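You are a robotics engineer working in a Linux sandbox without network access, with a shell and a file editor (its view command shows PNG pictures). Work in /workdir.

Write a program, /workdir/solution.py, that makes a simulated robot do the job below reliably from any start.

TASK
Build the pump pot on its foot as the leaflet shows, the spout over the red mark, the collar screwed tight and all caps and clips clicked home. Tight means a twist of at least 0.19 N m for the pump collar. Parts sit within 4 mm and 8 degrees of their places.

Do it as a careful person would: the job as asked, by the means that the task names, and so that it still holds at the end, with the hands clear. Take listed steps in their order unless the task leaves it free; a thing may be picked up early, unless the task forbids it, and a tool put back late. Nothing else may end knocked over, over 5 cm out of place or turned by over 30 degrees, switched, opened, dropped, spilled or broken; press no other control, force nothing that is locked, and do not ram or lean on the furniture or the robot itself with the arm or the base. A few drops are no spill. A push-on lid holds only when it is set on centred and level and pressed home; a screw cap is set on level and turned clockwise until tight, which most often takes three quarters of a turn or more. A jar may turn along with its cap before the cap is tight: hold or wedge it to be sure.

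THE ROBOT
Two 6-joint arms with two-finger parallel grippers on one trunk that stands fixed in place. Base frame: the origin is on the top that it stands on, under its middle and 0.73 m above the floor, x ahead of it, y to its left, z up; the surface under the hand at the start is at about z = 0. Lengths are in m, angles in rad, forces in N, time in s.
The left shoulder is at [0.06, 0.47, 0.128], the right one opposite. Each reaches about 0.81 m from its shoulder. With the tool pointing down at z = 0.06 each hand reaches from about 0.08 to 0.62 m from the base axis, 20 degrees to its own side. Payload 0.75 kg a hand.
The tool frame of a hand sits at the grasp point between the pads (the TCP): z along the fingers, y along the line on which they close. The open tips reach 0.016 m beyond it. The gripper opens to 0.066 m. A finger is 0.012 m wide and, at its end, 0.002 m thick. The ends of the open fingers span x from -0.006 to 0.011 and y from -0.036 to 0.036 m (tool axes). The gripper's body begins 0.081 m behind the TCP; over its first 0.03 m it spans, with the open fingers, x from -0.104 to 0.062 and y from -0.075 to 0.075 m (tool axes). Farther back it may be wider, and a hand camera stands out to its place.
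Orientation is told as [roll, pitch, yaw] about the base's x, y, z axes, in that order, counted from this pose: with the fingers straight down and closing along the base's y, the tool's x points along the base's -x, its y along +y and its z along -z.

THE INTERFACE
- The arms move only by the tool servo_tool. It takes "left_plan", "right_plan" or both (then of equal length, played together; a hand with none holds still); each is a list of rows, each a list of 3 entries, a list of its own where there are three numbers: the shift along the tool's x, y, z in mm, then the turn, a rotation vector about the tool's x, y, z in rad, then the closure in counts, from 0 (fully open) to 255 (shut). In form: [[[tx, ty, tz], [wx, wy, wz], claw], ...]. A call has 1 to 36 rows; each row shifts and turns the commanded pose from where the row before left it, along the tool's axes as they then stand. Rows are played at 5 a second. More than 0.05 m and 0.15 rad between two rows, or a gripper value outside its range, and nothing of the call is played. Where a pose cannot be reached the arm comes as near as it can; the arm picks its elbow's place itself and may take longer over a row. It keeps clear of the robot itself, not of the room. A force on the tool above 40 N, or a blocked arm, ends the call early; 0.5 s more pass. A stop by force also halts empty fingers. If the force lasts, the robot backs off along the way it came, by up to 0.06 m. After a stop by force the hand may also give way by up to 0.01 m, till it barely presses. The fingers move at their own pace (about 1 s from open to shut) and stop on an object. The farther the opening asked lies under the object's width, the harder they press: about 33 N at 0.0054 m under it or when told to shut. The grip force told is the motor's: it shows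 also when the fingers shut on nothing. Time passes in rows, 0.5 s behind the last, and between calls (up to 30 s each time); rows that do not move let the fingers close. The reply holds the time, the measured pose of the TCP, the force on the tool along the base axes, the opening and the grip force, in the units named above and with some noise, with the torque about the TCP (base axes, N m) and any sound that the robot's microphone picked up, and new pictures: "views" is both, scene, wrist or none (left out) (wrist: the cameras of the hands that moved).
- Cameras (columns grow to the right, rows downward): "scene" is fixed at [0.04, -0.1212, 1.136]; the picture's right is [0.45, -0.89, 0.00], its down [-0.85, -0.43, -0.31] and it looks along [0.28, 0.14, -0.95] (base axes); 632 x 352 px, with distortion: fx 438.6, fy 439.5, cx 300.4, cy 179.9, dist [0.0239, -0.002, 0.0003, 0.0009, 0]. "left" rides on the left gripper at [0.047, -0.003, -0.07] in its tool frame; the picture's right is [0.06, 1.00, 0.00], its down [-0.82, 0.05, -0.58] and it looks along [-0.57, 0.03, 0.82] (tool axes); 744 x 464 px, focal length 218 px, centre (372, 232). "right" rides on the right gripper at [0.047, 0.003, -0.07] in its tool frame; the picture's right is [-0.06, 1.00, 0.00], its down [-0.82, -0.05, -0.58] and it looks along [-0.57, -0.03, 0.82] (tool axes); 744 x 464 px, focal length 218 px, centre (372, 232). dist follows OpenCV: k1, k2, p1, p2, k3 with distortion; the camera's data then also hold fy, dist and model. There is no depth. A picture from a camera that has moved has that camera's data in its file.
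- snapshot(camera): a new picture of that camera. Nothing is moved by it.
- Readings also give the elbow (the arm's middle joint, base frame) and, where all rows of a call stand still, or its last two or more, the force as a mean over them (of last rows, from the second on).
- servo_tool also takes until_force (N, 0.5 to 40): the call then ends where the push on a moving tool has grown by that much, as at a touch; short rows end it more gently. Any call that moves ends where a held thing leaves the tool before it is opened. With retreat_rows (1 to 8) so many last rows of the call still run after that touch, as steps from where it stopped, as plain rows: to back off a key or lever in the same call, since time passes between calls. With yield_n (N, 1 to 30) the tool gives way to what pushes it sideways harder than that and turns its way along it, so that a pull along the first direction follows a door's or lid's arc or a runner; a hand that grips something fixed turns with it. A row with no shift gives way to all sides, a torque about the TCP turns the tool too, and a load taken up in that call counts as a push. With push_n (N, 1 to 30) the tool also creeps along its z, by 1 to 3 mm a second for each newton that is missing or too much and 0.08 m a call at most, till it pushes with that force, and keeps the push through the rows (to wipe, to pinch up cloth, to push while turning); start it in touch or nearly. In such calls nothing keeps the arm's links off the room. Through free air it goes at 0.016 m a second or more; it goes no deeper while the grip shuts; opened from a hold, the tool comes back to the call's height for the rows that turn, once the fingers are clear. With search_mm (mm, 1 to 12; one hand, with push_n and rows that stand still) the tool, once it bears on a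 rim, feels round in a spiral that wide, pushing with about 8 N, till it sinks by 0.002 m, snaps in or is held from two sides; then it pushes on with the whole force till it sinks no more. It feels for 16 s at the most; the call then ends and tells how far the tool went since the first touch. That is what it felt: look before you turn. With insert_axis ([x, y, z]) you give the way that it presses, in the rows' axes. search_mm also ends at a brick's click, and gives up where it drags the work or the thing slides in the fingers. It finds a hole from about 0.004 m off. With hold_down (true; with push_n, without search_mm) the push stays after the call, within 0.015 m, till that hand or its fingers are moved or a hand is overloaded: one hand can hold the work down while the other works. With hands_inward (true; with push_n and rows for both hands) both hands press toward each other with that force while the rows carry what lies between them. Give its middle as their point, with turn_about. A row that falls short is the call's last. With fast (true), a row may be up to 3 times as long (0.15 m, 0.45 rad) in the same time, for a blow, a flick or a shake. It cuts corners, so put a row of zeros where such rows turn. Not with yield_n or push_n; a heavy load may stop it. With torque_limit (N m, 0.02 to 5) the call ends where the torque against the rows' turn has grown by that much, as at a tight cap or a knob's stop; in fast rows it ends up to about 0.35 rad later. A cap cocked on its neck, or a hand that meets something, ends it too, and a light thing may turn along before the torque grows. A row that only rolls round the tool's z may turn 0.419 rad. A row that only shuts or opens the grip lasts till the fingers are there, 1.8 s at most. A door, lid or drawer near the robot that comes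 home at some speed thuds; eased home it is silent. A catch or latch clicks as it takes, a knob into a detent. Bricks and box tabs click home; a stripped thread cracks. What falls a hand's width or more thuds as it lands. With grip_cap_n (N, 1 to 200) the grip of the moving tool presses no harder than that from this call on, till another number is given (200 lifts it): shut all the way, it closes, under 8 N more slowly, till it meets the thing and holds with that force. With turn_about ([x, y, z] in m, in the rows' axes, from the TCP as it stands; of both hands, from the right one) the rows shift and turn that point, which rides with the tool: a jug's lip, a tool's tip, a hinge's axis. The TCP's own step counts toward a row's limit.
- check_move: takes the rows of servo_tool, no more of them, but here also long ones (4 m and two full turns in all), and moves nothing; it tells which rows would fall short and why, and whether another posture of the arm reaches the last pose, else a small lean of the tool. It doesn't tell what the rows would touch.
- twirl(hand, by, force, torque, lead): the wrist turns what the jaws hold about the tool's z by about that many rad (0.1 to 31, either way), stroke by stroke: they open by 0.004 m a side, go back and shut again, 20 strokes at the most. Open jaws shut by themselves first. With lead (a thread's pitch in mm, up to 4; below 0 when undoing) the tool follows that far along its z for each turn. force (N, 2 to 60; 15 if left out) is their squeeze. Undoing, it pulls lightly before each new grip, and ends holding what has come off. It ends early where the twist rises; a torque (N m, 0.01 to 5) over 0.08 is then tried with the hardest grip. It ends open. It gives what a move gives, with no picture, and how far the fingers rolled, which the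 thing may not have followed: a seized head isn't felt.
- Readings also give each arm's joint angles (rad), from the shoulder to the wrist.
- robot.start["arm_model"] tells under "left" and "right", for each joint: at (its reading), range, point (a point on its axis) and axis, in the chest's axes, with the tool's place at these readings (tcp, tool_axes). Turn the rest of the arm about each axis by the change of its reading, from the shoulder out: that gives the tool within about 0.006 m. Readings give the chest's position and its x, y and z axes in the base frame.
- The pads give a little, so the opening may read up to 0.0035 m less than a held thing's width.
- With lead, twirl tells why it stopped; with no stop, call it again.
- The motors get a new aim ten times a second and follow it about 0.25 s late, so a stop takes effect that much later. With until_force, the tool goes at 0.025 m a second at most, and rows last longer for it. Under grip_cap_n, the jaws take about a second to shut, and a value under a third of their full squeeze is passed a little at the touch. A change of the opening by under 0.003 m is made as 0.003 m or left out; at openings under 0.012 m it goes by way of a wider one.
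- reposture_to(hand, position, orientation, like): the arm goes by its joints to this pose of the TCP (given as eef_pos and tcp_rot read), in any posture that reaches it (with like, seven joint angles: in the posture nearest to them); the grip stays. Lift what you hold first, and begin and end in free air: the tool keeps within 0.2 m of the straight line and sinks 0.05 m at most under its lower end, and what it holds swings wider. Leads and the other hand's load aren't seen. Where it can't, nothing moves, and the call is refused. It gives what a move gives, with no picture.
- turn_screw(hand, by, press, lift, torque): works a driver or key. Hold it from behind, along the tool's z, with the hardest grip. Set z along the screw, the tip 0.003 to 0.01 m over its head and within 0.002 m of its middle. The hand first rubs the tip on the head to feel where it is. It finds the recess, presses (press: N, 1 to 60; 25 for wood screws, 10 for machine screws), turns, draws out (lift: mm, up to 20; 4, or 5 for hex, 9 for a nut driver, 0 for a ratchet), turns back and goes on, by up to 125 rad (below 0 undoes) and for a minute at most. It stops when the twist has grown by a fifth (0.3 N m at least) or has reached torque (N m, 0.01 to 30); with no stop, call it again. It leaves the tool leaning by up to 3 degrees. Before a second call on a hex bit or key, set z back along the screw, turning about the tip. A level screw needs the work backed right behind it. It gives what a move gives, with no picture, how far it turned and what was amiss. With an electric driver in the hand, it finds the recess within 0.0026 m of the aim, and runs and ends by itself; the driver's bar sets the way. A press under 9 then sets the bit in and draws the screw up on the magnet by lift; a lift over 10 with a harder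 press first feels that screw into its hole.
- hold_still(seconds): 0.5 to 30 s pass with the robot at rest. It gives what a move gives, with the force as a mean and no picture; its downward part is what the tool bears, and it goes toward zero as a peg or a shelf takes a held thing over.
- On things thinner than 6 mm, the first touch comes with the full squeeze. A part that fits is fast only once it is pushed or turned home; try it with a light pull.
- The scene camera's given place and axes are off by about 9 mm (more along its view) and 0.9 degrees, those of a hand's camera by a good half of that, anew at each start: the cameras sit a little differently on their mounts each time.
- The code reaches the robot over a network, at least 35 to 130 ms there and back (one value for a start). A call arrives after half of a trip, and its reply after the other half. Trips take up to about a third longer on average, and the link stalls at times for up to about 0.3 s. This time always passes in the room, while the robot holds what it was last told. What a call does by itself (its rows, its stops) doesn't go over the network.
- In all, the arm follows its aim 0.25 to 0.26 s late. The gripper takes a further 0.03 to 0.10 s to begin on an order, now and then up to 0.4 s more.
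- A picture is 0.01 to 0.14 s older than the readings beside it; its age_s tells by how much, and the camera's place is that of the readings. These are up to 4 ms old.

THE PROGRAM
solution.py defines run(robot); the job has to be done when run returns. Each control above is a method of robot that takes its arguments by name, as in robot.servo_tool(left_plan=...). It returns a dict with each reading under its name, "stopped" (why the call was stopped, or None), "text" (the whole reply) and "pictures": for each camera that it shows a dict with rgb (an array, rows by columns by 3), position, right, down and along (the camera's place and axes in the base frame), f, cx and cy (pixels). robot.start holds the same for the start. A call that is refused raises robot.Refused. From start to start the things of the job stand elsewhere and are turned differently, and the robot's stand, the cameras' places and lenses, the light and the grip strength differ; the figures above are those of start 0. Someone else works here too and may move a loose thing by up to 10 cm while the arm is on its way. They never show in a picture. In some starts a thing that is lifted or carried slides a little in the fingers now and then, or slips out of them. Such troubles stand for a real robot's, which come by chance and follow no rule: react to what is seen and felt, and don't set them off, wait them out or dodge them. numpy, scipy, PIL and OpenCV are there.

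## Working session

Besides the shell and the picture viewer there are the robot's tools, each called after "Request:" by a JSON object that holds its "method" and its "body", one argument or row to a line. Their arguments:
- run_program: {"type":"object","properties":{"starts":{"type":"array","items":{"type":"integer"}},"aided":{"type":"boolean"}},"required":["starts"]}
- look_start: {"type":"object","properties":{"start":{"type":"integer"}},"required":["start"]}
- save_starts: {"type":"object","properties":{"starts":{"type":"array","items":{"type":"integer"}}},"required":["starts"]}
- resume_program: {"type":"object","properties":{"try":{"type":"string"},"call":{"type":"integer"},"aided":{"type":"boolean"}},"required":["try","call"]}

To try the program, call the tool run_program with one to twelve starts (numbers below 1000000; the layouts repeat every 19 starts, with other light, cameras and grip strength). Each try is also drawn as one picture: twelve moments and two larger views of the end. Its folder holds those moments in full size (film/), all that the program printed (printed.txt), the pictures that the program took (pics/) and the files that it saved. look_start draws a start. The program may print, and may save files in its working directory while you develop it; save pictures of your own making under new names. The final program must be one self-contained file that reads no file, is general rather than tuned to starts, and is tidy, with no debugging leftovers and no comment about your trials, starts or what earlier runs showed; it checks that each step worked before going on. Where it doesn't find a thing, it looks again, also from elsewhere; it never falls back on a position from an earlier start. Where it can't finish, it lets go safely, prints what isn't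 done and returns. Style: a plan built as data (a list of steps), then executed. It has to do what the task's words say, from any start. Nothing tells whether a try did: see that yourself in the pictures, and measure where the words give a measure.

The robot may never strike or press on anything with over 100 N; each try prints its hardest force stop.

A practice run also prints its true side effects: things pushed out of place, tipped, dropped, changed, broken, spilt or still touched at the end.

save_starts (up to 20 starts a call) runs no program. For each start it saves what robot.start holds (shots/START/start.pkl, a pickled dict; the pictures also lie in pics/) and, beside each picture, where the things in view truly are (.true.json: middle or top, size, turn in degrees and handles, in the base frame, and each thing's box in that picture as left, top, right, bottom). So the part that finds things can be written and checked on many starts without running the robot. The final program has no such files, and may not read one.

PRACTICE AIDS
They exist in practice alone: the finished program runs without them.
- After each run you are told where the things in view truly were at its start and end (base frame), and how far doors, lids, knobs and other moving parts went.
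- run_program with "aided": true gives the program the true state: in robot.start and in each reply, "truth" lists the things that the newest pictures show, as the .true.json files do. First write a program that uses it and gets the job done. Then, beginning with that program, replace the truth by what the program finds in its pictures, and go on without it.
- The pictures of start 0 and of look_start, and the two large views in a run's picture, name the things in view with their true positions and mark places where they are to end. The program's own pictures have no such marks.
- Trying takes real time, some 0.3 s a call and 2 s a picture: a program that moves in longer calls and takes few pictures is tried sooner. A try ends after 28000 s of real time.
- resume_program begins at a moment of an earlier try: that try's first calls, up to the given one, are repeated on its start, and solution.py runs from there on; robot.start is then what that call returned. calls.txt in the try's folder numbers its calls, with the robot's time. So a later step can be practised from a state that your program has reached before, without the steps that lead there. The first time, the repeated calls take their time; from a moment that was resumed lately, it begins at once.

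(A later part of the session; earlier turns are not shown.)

```bash
cd /workdir; cat src/s5_plan.py; cat src/s2_parts.py
```

```text
# ---------------------------------------------------------------- where things are, and ways between them

BACK_OFF = 0.055        # how far behind a grasp the hand comes in from and goes back to
RISE = 0.04             # from how high a part is set down on the table
ROOMY = 0.016           # how much wider than a part the fingers come in
PALM_ROOM = 0.19        # how far the robot keeps a hand from the foot of its own arm
STROKE = 5              # the length of a stroke round the collar, in 24ths of a turn
MAST = Shape([(0, 0), (50, 0), (50, 50), (42, 62), (38, 105), (0, 105)],
             [box(-26, 26, -26, 26, 95, 96) + box(-260, -100, -60, 60, 699, 700)])
ARM_BASE = Shape([(0, 0), (105, 0), (105, 22), (75, 22), (75, 85), (62, 185), (0, 185)])
LEAFLET = Shape(blocks=[[(x, y, z) for x, z in ((8, 121), (8, 138), (159, 400), (210, 400), (210, 121)) for y in (-228, 228)],
                        box(-3, 10, -228, 228, 121, 138)])
ROOM = Shape(blocks=[box(205, 400, -1200, 1200, 0, 900), box(95, 210, -600, 560, 0, 80), box(-70, 210, -1200, -655, 0, 450),
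                     box(-700, 0, -1200, -745, 0, 300), box(-195, -135, -750, -660, 0, 145),
                     box(-700, 210, 600, 1200, 0, 60), box(-260, 210, 620, 1200, 0, 260),
                     box(-700, 210, 760, 1200, 0, 450)])      # wall, cartons and the neighbours' things, from the shelf
UNSEEN = Shape(blocks=[box(-100, 900, -900, 900, 0, 150), box(-100, 900, 660, 900, 0, 450), box(-100, 900, -900, -660, 0, 450),
                       [(x, y, z) for x, z in ((470, 140), (620, 400), (900, 400), (900, 140)) for y in (-300, 400)]])


@dataclass
class Hold:
    """A way to hold a part at one place."""
    arm: Arm
    grasp: np.ndarray       # the tool in the part's frame
    width: float
    cost: float
    alike: np.ndarray       # the part as the hand takes it, in the frame of the part as it lies
    room: float             # how much wider than the part the fingers come in


def opening_for(width, room):
    return min(width + room, FULL_OPEN)


def best_of(costs, count):
    """The indices of the lowest finite costs."""
    return [np.unravel_index(k, costs.shape) for k in costs.argsort(None)[:count] if np.isfinite(costs.flat[k])]


class Scene:
    def __init__(self, arms):
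        self.arms = arms
        self.at = {}        # the pose of each thing that is known and in no hand
        self.held = {}      # arm: (name of the part, the tool in the part's frame)
        self.room = [(UNSEEN, shift())]
        self.pot = ["foot"]     # the parts that have been put together
        self.doubts = set()     # the things that may not be where they are thought to be
        self.slack = 0.0        # how much of the room that a hand is given round a grasp may be done without

    def other(self, arm):
        return self.arms[arm is self.arms[0]]

    def things(self, but=()):
        return [(PARTS[name].shape, T) for name, T in self.at.items() if name not in but]

    def in_hands(self):
        return [(PARTS[name].shape, arm.tool() @ inv(grasp)) for arm, (name, grasp) in self.held.items()]

    def fixtures(self):
        bases = [(ARM_BASE, shift(*(arm.shoulder + arm.errors[8:11])[:2])) for arm in self.arms]
        return bases + [(MAST, shift())] + self.room

    def add_to_pot(self, name, T):
        self.at[name] = T
        self.pot += [name] * (name not in self.pot)

    def move_pot(self, motion):
        for name in self.pot:
            self.at[name] = motion @ self.at[name]

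    def place_pot(self, name, T):
        """Moves the pot till one of its parts lies over T; the shoulder also turns it on its foot."""
        self.move_pot(shift(*(T - self.at[name])[:2, 3]))
        if name == "shoulder":
            axis, foot = shift(*T[:2, 3]), self.at["foot"]
            self.move_pot(axis @ turn(Z, yaw_of(inv(self.at[name]) @ T)) @ inv(axis))
            self.at["foot"] = foot

    def load(self, arm):
        """Balls in the tool's frame for the hand as it is, with what it holds."""
        balls = hand_balls(arm.width)
        if arm in self.held:
            name, grasp = self.held[arm]
            points = apply(inv(grasp), PARTS[name].shape.points)
            balls = np.vstack([balls, np.c_[points, np.zeros(len(points))]])
        return balls

    def clearance(self, arm, q, in_hand, things=None, mind_other=True, most=0.03):
        """The gap between an arm and all else for each row of joint angles, as far as it is under most."""
        middles, radii = arm.balls(q, in_hand)
        gaps = np.minimum(middles[..., 2] - radii, most)
        gaps[:, :4] = most
        corner0, corner1 = middles.min((0, 1)), middles.max((0, 1))
        for shape, T in self.fixtures() + (self.things() if things is None else things):
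            middle = apply(T, shape.middle)
            if norm(middle - np.clip(middle, corner0, corner1)) < shape.radius + most + 0.06:
                local = apply(inv(T), middles)
                near = np.maximum(shape.low - local, local - shape.high).max(-1) < radii + most
                near[:, :4] &= shape is not ARM_BASE
                gaps[near] = np.minimum(gaps[near], shape.distance(local[near]) - radii[np.nonzero(near)[1]])
        own = norm(middles[:, 10:, None] - middles[:, None, :3]).min(-1) - radii[10:] - 0.04
        gaps[:, 10:] = np.minimum(gaps[:, 10:], own)
        palm = (arm.tool(q) @ (-0.013, 0, -0.074, 1))[:, :3] - arm.shoulder * [1, 1, 0.48]
        gaps[:, 0] = np.minimum(np.hypot(norm(palm[:, :2]), np.maximum(palm[:, 2], 0)) - PALM_ROOM, most)
        if mind_other:
            other = self.other(arm)
            centres, sizes = other.balls(other.q, self.load(other))
            near = norm(centres - np.clip(centres, corner0, corner1)) < sizes + most + 0.06
            for centre, size in zip(centres[near], sizes[near]):
                gaps = np.minimum(gaps, norm(middles - centre) - radii - size)
        return gaps.min(1)

    def route(self, arm, goal, margin=0.02):
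        """Waypoints from where the arm is to the goal that keep clear of everything: ways grow from both ends."""
        in_hand = self.load(arm)
        ends = np.array([arm.q, goal])
        end_gaps, end_tools, care = self.clearance(arm, ends, in_hand), arm.tool(ends), 1.0

        def has_room(qs):
            away = norm(arm.tool(qs)[:, None, :3, 3] - end_tools[:, :3, 3])
            needed = np.minimum((end_gaps - 0.002 + 0.15 * care * away).min(1), margin * (0.4 + 0.6 * care))
            return self.clearance(arm, qs, in_hand) > needed

        def is_clear(a, b):
            path = np.linspace(a, b, int(abs(a - b) @ [3, 3, 2, 1, 1, 1] / 0.15) + 3)
            return all(has_room(path[k::3]).all() for k in range(3))

        if is_clear(*ends):
            return [goal]
        ways = [[arm.q]], [[goal]]
        for attempt in range(500):
            wild, care = min(attempt / 40, 1.0), np.clip(1.5 - attempt / 120, 0.1, 1)
            own, others = ways[::1 if attempt % 2 else -1]
            way = own[int(len(own) * RANDOM.uniform() ** 0.6)]
            T = arm.tool(way[-1])
            moves = (UP * RANDOM.uniform(0, 0.12, (12, 1)) + RANDOM.normal(0, 0.05 * wild, (12, 3))
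                     + unit((arm.shoulder - T[:3, 3]) * [1, 1, 0]) * RANDOM.uniform(0, 0.1 * wild, (12, 1)))
            vias = arm.joints(np.array([shift(*move) @ T for move in moves * RANDOM.uniform(0.3, 1.2)]))
            if RANDOM.uniform() < 0.4 * wild:
                toward = arm.home if RANDOM.uniform() < 0.5 else others[0][0]
                vias = way[-1] + (toward - way[-1]) * RANDOM.uniform(0, 1, (12, 6)) * RANDOM.uniform(0.2, 1)
            vias = vias[np.isfinite(vias).all(1)]
            via = next((via for via in vias[has_room(vias)][:2] if is_clear(way[-1], via)), None) if len(vias) else None
            if via is None:
                continue
            own.append(way + [via])
            for other in sorted(others, key=lambda other: norm(other[-1] - via))[:2]:
                if is_clear(via, other[-1]):
                    path = (own[-1] + other[::-1])[::1 if attempt % 2 else -1]
                    for k in range(len(path) - 2, 0, -1):
                        if is_clear(path[k - 1], path[k + 1]):
                            del path[k]
                    return path[1:]
        raise NoWay(f"the {arm.side} arm has no free way")

    def way_out(self, arm):
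        """Where the hand has most room to go with what it has just picked up: straight up, or back as it came."""
        T, back = arm.tool(), -arm.tool()[:3, 2]
        moves = [unit(UP + back * share) * 0.035 for share in (0, 1, 4)]
        qs = [arm.joints(np.array([shift(*move * share) @ T for share in (0.4, 0.7, 1)])) for move in moves]
        gaps = [-1 if np.isnan(q).any() else self.clearance(arm, q, self.load(arm), most=0.015).sum() for q in qs]
        return shift(*moves[np.argmax(gaps)]) @ T

    def go(self, arm, q):
        arm.travel(self.route(arm, q), 0.7 if arm in self.held else 1.0)
        if arm.adrift:
            arm.regain()

    def park(self, arm):
        if abs(arm.q - arm.home)[:3].max() > 0.1:
            self.go(arm, arm.home)

    def rate(self, arm, tools, width, way, things, slack=0.0):
        """The cost of each tool pose, with the ways from it back along the fingers and by the given shift."""
        flat = tools.reshape(-1, 4, 4)
        qs = arm.joints(np.array([flat, flat @ shift(z=-BACK_OFF), shift(*way) @ flat, flat @ shift(z=-0.02),
                                  shift(z=way[2] / 2) @ flat]))
        q = qs[0]
        spare = np.minimum(qs - JOINT_LOW, JOINT_HIGH - qs)
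        strain = (3 * np.exp(-(qs[..., 4] / 0.3) ** 2) + 5 * np.exp(-spare[..., 2] / 0.17)
                  + 4 * np.exp(-spare.min(-1) / 0.05)).max(0)
        cost = strain + 0.15 * q[:, 3] ** 2 + 0.04 * q[:, 5] ** 2 + 5 * np.maximum(abs(qs - q).max((0, 2)) - 0.6, 0)
        cost += sum(5 * (norm(q - barred) < 0.4) for barred in arm.barred)
        cost, gap = np.nan_to_num(cost, nan=np.inf), np.full(len(q), np.inf)
        for station in qs:
            live = np.isfinite(cost) & (gap > 0)
            if live.any():
                gap[live] = np.minimum(gap[live], self.clearance(arm, station[live], hand_balls(width), things, False,
                                                                 0.012) + slack + self.slack)
        return np.where(gap > 0, cost + 0.004 / (abs(gap) + 0.002), np.inf).reshape(tools.shape[:-2])

    def rate_grasps(self, arm, name, T, way, room, alike=np.eye(4)):
        """The cost of each grasp of a part at T, with the fingers that much wider than the part."""
        part = PARTS[name]
        costs = np.empty(part.grasps.shape[:2])
        things = self.things([name]) + [(part.shape, T)]
        for width in np.unique(part.widths):
            kinds = part.widths == width
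            costs[kinds] = self.rate(arm, T @ alike @ part.grasps[kinds], opening_for(width, room), way, things)
        return costs + 0.6 * part.slants[:, None] ** 2

    def best_hold(self, name, arm, taking, setting=np.zeros((1, 1)), alike=np.eye(4), room=ROOMY):
        """The cheapest grasp that does at both ends, by their costs."""
        part = PARTS[name]
        total = taking + (setting if part.keyed else setting.min(1, keepdims=True))
        kind, spin = np.unravel_index(total.argmin(), total.shape)
        return Hold(arm, part.grasps[kind, spin], part.widths[kind], total[kind, spin], alike, room)

    def turned_to_suit(self, arm, goal, way):
        """The goal of the held part, turned about its axis as suits the arm best."""
        name, grasp = self.held[arm]
        part = PARTS[name]
        goals = goal @ turn(Z, np.arange(1 if part.keyed else part.spins) * 2 * np.pi / part.spins)
        costs = self.rate(arm, goals @ grasp, opening_for(arm.width, 0.006), way, self.things(), 0.003)
        if not np.isfinite(costs.min()):
            raise NoRoom(f"the hand has no room to set the {name} down")
        moves = np.array([untwist(inv(arm.tool()) @ T) for T in goals @ grasp])
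        return goals[(costs + 20 * norm(moves[:, :3]) * (norm((arm.tool() @ inv(grasp) - goal)[:2, 3]) < 0.02)).argmin()]

    def lying_on(self, name):
        """The loose part, if any, that lies across this one."""
        shape = PARTS[name].shape
        for other, T in self.at.items():
            if other != name and other not in self.pot and PARTS[other].pinches and name not in self.pot:
                points = apply(T, PARTS[other].shape.wire(0.005))
                if T[:3, 2] @ UP < 0.9 and min(shape.distance(apply(inv(shift(z=z) @ self.at[name]), points)).min()
                                               for z in (0.005, 0.01, 0.02)) < 0:
                    return other
        return None

    def screwing_holds(self):
        """A grasp on the tower, and one on the collar for the other hand from which it is free to make a stroke."""
        shoulder, collar = self.at["shoulder"], self.at["collar"]
        tower, part, pairs = PARTS["tower"], PARTS["collar"], []
        for arm in self.arms:
            helper = self.other(arm)
            holding = self.rate(helper, shoulder @ tower.grasps, FULL_OPEN, UP * 0, self.things())
            turning = self.rate_grasps(arm, "collar", collar, UP * 0.02, 0.006)
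            turning = np.max([np.roll(turning, k, 1) for k in range(STROKE + 1)], 0)
            for kind, spin in best_of(turning, 12):
                grasps = part.grasps[kind, np.arange(spin, spin - STROKE - 1, -1)]
                qs = arm.joints(collar @ grasps)
                if not abs(np.diff(qs, axis=0)).max() < 0.8:
                    continue
                middles, radii = arm.balls(qs, hand_balls(FULL_OPEN))
                for index in best_of(holding, 30):
                    centres, sizes = helper.balls(helper.joints(shoulder @ tower.grasps[index]), hand_balls(FULL_OPEN))
                    gap = (norm(middles[:, :, None] - centres) - radii[:, None] - sizes).min()
                    if gap > 0.004:
                        pairs.append((turning[kind, spin] + holding[index] + 0.02 / gap,
                                      Hold(helper, tower.grasps[index], tower.widths[0], 0, np.eye(4), ROOMY),
                                      Hold(arm, grasps[0], part.widths[0], 0, np.eye(4), ROOMY)))
        if not pairs:
            raise Trouble("the hands have no room to screw the collar on")
        return min(pairs, key=lambda pair: pair[0])[1:]

    def free_spots(self, name, rest, count):
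        """Poses in which the part can be put on the table, with room round it, where both arms reach."""
        part = PARTS[name]
        spots = np.c_[RANDOM.uniform((0.12, -0.3), (0.42, 0.3), (600, 2)), np.full(600, 0.006)]
        angles = RANDOM.uniform(0, 2 * np.pi, 600)
        outline = apply(rest, part.shape.points[::len(part.shape.points) // 40 + 1])
        points = (outline @ turn(Z, -angles)[:, :3, :3] + spots[:, None]).reshape(-1, 3)
        room = np.full(len(points), 0.05)
        for shape, T in self.fixtures() + self.things([name]):
            near = norm(points - apply(T, shape.middle)) < shape.radius + 0.05
            room[near] = np.minimum(room[near], shape.distance(apply(inv(T), points[near])))
            if shape.radius < part.shape.radius:
                room.reshape(600, -1)[norm(spots - T[:3, 3]) < norm(outline[:, :2]).max()] = 0
        room = room.reshape(600, -1).min(1)
        order = np.argsort(0.06 * abs(spots[:, 1]) - room + RANDOM.uniform(0, 0.02, 600))
        return [shift(*spots[k, :2]) @ turn(Z, angles[k]) @ rest for k in order if room[k] > 0.01][:count]

    def next_move(self, name, stages, goal=None, ways=None):
        """How to take a part, and where to set it down if it has no goal or no one grasp brings it there.

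        The list of stages gathers the places that lead on to the goal: (place, costs of the grasps, further cost).
        """
        part, starts = PARTS[name], []
        for alike in (np.eye(4),) + part.alike:
            room = ROOMY + 2 * norm(apply(alike, UP * part.shape.high[2])[:2])
            starts += [(arm, alike, room, 40 * (room - ROOMY)
                        + self.rate_grasps(arm, name, self.at[name], UP * part.rise, room, alike)) for arm in self.arms]

        def best_of_stages(starts):
            return min(((hold.cost * (1 if stop is None else 0.5) + further, hold, stop)
                        for arm, alike, room, first in starts for stop, costs, further in stages
                        for hold in [self.best_hold(name, arm, first, costs[arm], alike, room)]),
                       key=lambda move: move[0], default=(np.inf, None, None))

        if goal is not None and not stages:
            stages.append((None, {arm: self.rate_grasps(arm, name, goal, way, 0.008) + part.weak
                                  for arm, way in ways.items()}, 0))
        for good_enough in (4.5, 12, 1e9) if not part.tippy or self.slack > 0.005 else ():
            for rest in part.rests:
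                for spot in self.free_spots(name, rest, 16) if best_of_stages(starts)[0] > good_enough else []:
                    there = {arm: self.rate_grasps(arm, name, spot, UP * RISE, ROOMY) for arm in self.arms}
                    onward = best_of_stages([(arm, np.eye(4), ROOMY, there[arm]) for arm in self.arms])[0]
                    if goal is None or np.isfinite(onward):
                        stages.append((spot, there, 1 + (0 if goal is None else onward)))
        cost, hold, stop = best_of_stages(starts)
        if np.isfinite(cost):
            return hold, stop
        self.slack += 0.002
        if self.slack > 0.005:
            raise Trouble(f"no hand can take the {name}")
        stages.clear()
        return self.next_move(name, stages, goal, ways)


# ---------------------------------------------------------------- the parts

PAD = np.array([0.003, 0.0, 0.012])     # the point of the tool, just behind the fingertips, that a pinch is made at
FULL_OPEN = 0.0659
FINGER_ENDS = np.array([(-2.1, 0, 16), (8.3, 0, 16), (-5.7, 0, 4), (10.7, 0, 4)]) / 1000       # their corners


@dataclass
class Part:
    """A thing on the table. It stands on z = 0 of its own frame as it will stand in the pot."""
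    shape: Shape
    colour: str
    pinches: tuple = ()     # (pose in the part with y along the closing line, width, pitches about that line)
    spins: int = 24         # in how many directions about its z it can be pinched
    keyed: bool = False     # whether its turn about z matters in the pot
    squeeze: float = 200    # the most force that it is held with; little for what is soft
    rests: tuple = (np.eye(4),)     # the poses in which it can lie on the table
    fallen: tuple = ()      # those in which it may lie besides, after a fall
    cues: tuple = ()        # what it is looked for by, besides its colour
    alike: tuple = ()       # other poses that it can be taken in: end for end, or leant over by the closing fingers
    rise: float = 0.012     # how far it is lifted straight up
    weak_pinches: tuple = ()        # those that only do to move it to a better place
    tippy: bool = False     # whether it is stood on the table only as a last resort
    key: str = ""           # the colour of its blocks, if only they show how it is turned
    grooved: bool = False   # whether only its grooves tell which end is its top
    edgewise: bool = False  # whether the hand that holds it sees it edge on, and cannot tell how it swings

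    def __post_init__(self):
        spun = turn(Z, np.arange(self.spins) * 2 * np.pi / self.spins)
        kinds = [(at, width, pitch) for at, width, pitches in [*self.pinches, *self.weak_pinches]
                 for pitch in np.radians(pitches)]
        self.grasps = np.array([spun @ at @ turn(Y, np.pi + pitch) @ shift(*-PAD) for at, _, pitch in kinds])
        self.widths = np.array([width for _, width, _ in kinds])
        self.slants = np.array([pitch for _, _, pitch in kinds])
        self.marks = Shape(blocks=[block * 1000 for block in self.shape.blocks]) if self.key else None
        self.weak = np.where(np.arange(len(kinds)) < sum(len(pinch[2]) for pinch in self.pinches), 0, np.inf)[:, None]


def across(z, diameter, most=45):
    return [(shift(z=z / 1000), diameter / 1000, range(-most, most + 1, 15))]


def by_wall(z, radius, pitches=(-30, -15, 0, 15, 30)):
    return [(shift(0, side * radius / 1000, z / 1000), 0.003, pitches) for side in (-1, 1)]


def spout_sides(y, z):
    """Pinches across the spout; the steeper ones lie higher, so that no corner of a fingertip comes lower."""
    return [(shift(0, y / 1000, (z + 0.035 * abs(pitch)) / 1000) @ turn(Z, side * np.pi / 2), 0.0134, [pitch])
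            for side in (-1, 1) for pitch in (-45, -30, -18, -12, -6, 0, 6, 12, 18, 30, 45)]


def hoop(inner, outer, height):
    return [(inner, 0), (outer - 0.7, 0), (outer, 0.9), (outer, height - 1), (outer - 0.8, height), (inner, height)]


def lying(height, lean, along):
    """The pose of a part whose z leans by so many degrees, with the point so far along it at that height."""
    return shift(z=height / 1000) @ turn(Y, np.radians(lean)) @ shift(z=-along / 1000)


def end_for_end(height):
    return (shift(z=height / 1000) @ turn(X, np.pi),)


def mirrored(*blocks):
    return [[(side * x, y, z) for x, y, z in block] for block in blocks for side in (-1, 1)]


FOOT = Shape([(0, 0), (60, 0), (60, 6.5), (59.2, 7.6), (12, 7.6), (12, 13), (10.5, 14.5), (4.9, 14.5), (4.9, 29.7),
              (3.5, 31.5), (0, 31.5)], [[(x, y, z) for x, y in ((-11, -58), (11, -58), (0, -72)) for z in (0, 8)]])
PAN = Shape([(5.5, 0), (57.3, 0), (58, 1), (58, 27), (57.3, 28), (56, 28), (54.7, 26.5), (54.7, 4), (5.5, 4)])
LINER = Shape([(0, 0), (20.9, 0), (32.6, 8.4), (40.9, 17.6), (43.8, 29.4), (43.8, 86), (40.9, 98.6), (33.8, 108.6),
               (21, 113.4), (21, 133.7), (17.1, 133.7), (17.1, 108.6), (0, 108.6)])
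SHOULDER = Shape([(55, 0), (58, 0), (58, 19.3), (56.4, 22.5), (28.2, 22.5), (28.2, 82.2), (25.9, 82.2), (25.9, 22.5),
                  (21.2, 22.5), (21.2, 19.5), (55, 19.5)],
                 mirrored(box(7.8, 10.7, -52.4, -31.1, 22.5, 31.2), box(35.7, 39, -10.5, 10.5, 22.5, 34.8),
                          box(49.1, 52.4, -10.5, 10.5, 22.5, 34.8), box(39, 49.1, 7.8, 10.5, 22.5, 34.8),
                          box(39, 49.1, -10.5, -7.8, 22.5, 34.8)))
RISER = Shape([(0, 0), (4, 0), (4, 104.7), (12.7, 104.7), (16, 108.1), (16, 119.1), (23.3, 119.1), (23.3, 132.2),
               (22.4, 133), (0, 133)])
SPOUT = Shape(blocks=[prism([(26.7, 0), (26.7, 18.5), (-12, 18.5), (-26.7, 7.1), (-26.7, 0)], 6.7)])
BELLOWS = Shape([(11.9, 0), (23, 0), (24.5, 1.5), (24.5, 25.5), (23.6, 27.7), (13.4, 27.7), (11.9, 26)])
SPRING = Shape([(8.3, 0.7), (9.1, 0.7), (10.3, 1.9), (10.3, 25.1), (9.1, 26.3), (8.3, 26.3)])
PLATE = Shape([(0, 0), (24.7, 0), (24.7, 3.7), (15, 3.7), (15, 26.1), (13.5, 27.7), (0, 27.7)])
COLLAR = Shape([(29, 0), (31.9, 0), (31.9, 8.7), (27.9, 11.2), (27.9, 21.3), (15.6, 21.3), (15.6, 19), (26, 19),
                (29, 9)])
PRESS_CAP = Shape([(0, 0), (20.9, 0), (20.9, 11.4), (18.4, 13.7), (0, 13.7)])
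HANDLE = Shape(blocks=mirrored(box(39.4, 48.9, -6.1, 6.1, 0, 115.6))
               + [prism([(-6.1, 115.6), (6.1, 115.6), (6.1, 126), (4.1, 128), (-4.1, 128), (-6.1, 126)], 48.9)])
HOLDER = Shape(blocks=[box(-57.9, 57.9, -19.8, 19.8, 0, 7)]
               + mirrored(box(30.3, 57.9, 8.3, 17.7, 7, 33), box(30.3, 57.9, -17.7, -8.3, 7, 33)))
STAND = Shape([(0, 0), (35.6, 0), (35.6, 7.5), (34.6, 8.5), (11, 8.5), (11, 68.3), (10, 69.3), (6.6, 69.3),
               (4.6, 67.3), (4.6, 8.5), (0, 8.5)])

SHELF = Shape(blocks=[box(0, 12, -224, 224, 124, 136), box(24, 90, -218, -206, 0, 124), box(24, 90, 206, 218, 0, 124)])

JACKET_PINCHES = [(shift(-way * aside, side * 0.0527, z), 0.003, [way * pitch]) for way in (-1, 1) for side in (-1, 1)
                  for aside, z, pitch in ((0.004, 0.122, 38), (0.007, 0.126, 47), (0.008, 0.1285, 55))]
JACKET_PINCHES += [(end_for_end(130)[0] @ at, *rest) for at, *rest in JACKET_PINCHES + by_wall(116, 52.7)]
RISER_PINCHES = [(shift(z=z), 0.008, (-135, -120, -105, -90, -75, -60, -45, 45, 60, 75, 90, 105, 120, 135)) for z in (0.09, 0.055)]
SPOUT_PINCHES = [(turn(Z, half) @ shift(0.0038 * np.sin(np.radians(pitch)), 0, 0.0048 + 0.0038 * np.cos(np.radians(pitch))),
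                   0.0534, [pitch]) for half in (0, np.pi) for slant in (30, 38, 45, 52, 60, 120, 128, 135, 142, 150)
                 for pitch in (-slant, slant)]
SPOUT_PINCHES += [(shift(0, 0.004, 0.0092) @ turn(Y, side * np.pi / 2) @ turn(Z, half * np.pi / 2) @ shift(z=0.002), 0.0185,
                   (-60, -52, -45, -38, -30, -15, 0, 15, 30, 38, 45, 52, 60)) for side in (-1, 1) for half in (-1, 1)]
SPOUT_PINCHES += spout_sides(-4, 11.5)

PARTS = {
    "foot": Part(FOOT, "black", keyed=True, key="red"),
    "ball ring": Part(Shape(hoop(12.6, 28, 8)), "yellow", across(6.5, 56, 30)),
    "bottom pan": Part(PAN, "cream", by_wall(14, 56.1)),
    "pivot cap": Part(Shape(hoop(0, 9, 16)), "gold", across(9, 18, 90), fallen=(lying(9, 90, 8),)),
    "liner seat": Part(Shape([(9.7, 0), (29, 0), (29, 22.8), (9.7, 17.8)]), "orange", across(14, 58), squeeze=9),
    "glass liner": Part(LINER, "metal", across(121, 42, 90), fallen=(lying(43.8, 90, 60),)),
    "steel jacket": Part(Shape([(51.3, 0), (54, 0), (54, 130), (51.3, 130)]), "metal", by_wall(116, 52.7),
                         rests=(np.eye(4), lying(54, 90, 65)), grooved=True, cues=("bright",),
                         weak_pinches=JACKET_PINCHES),
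    "trim band": Part(Shape(hoop(55, 58.3, 16)), "red", by_wall(14.5, 56.6, (-15, 0, 15))),
    "neck seal": Part(Shape(hoop(22.4, 27.8, 8)), "blue", by_wall(9, 25.1, (-15, -7, 0, 7, 15)),
                      weak_pinches=by_wall(8, 25.1, (-30, 30))),
    "shoulder": Part(SHOULDER, "cream", across(66, 56.4), keyed=True, key="cream"),
    "riser tube": Part(RISER, "black", across(127, 46.6, 90), weak_pinches=RISER_PINCHES, rests=(lying(13.6, 80.8, 67),), cues=("metal",)),
    "spout": Part(SPOUT, "black", spout_sides(7, 17), weak_pinches=SPOUT_PINCHES, spins=1, keyed=True,
                  rests=(np.eye(4), lying(6.7, 90, 9), lying(6.7, -90, 9)), fallen=(lying(9.25, 180, 9.25),)),
    "bellows": Part(BELLOWS, "white", across(23, 49, 90), squeeze=12, fallen=(lying(24.5, 90, 14),)),
    "spring": Part(SPRING, "metal", across(21, 21.4, 90), fallen=(lying(10.7, 90, 13.5),), alike=end_for_end(27)),
    "push plate": Part(PLATE, "tan", across(20, 30)),
    "collar": Part(COLLAR, "black", across(16.5, 60, 30)),
    "press cap": Part(PRESS_CAP, "red", across(7.5, 41.8)),
    "handle": Part(HANDLE, "black", [(shift(z=0.123), 0.0122, range(-60, -14, 5))], spins=2, rise=0.034, tippy=True,
                   edgewise=True, alike=tuple(shift(z=0.013) @ turn(X, lean) @ shift(z=-0.013) for lean in (-0.11, 0.11))),
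    "handle holder": Part(HOLDER, "wood", spins=2),
    "shelf": Part(SHELF, "wood"),
    "riser stand": Part(STAND, "metal"),
    "tower": Part(SHOULDER, "cream", [(shift(z=0.055), 0.0564, (-90, -80, -70, 70, 80, 90))]),
}
```

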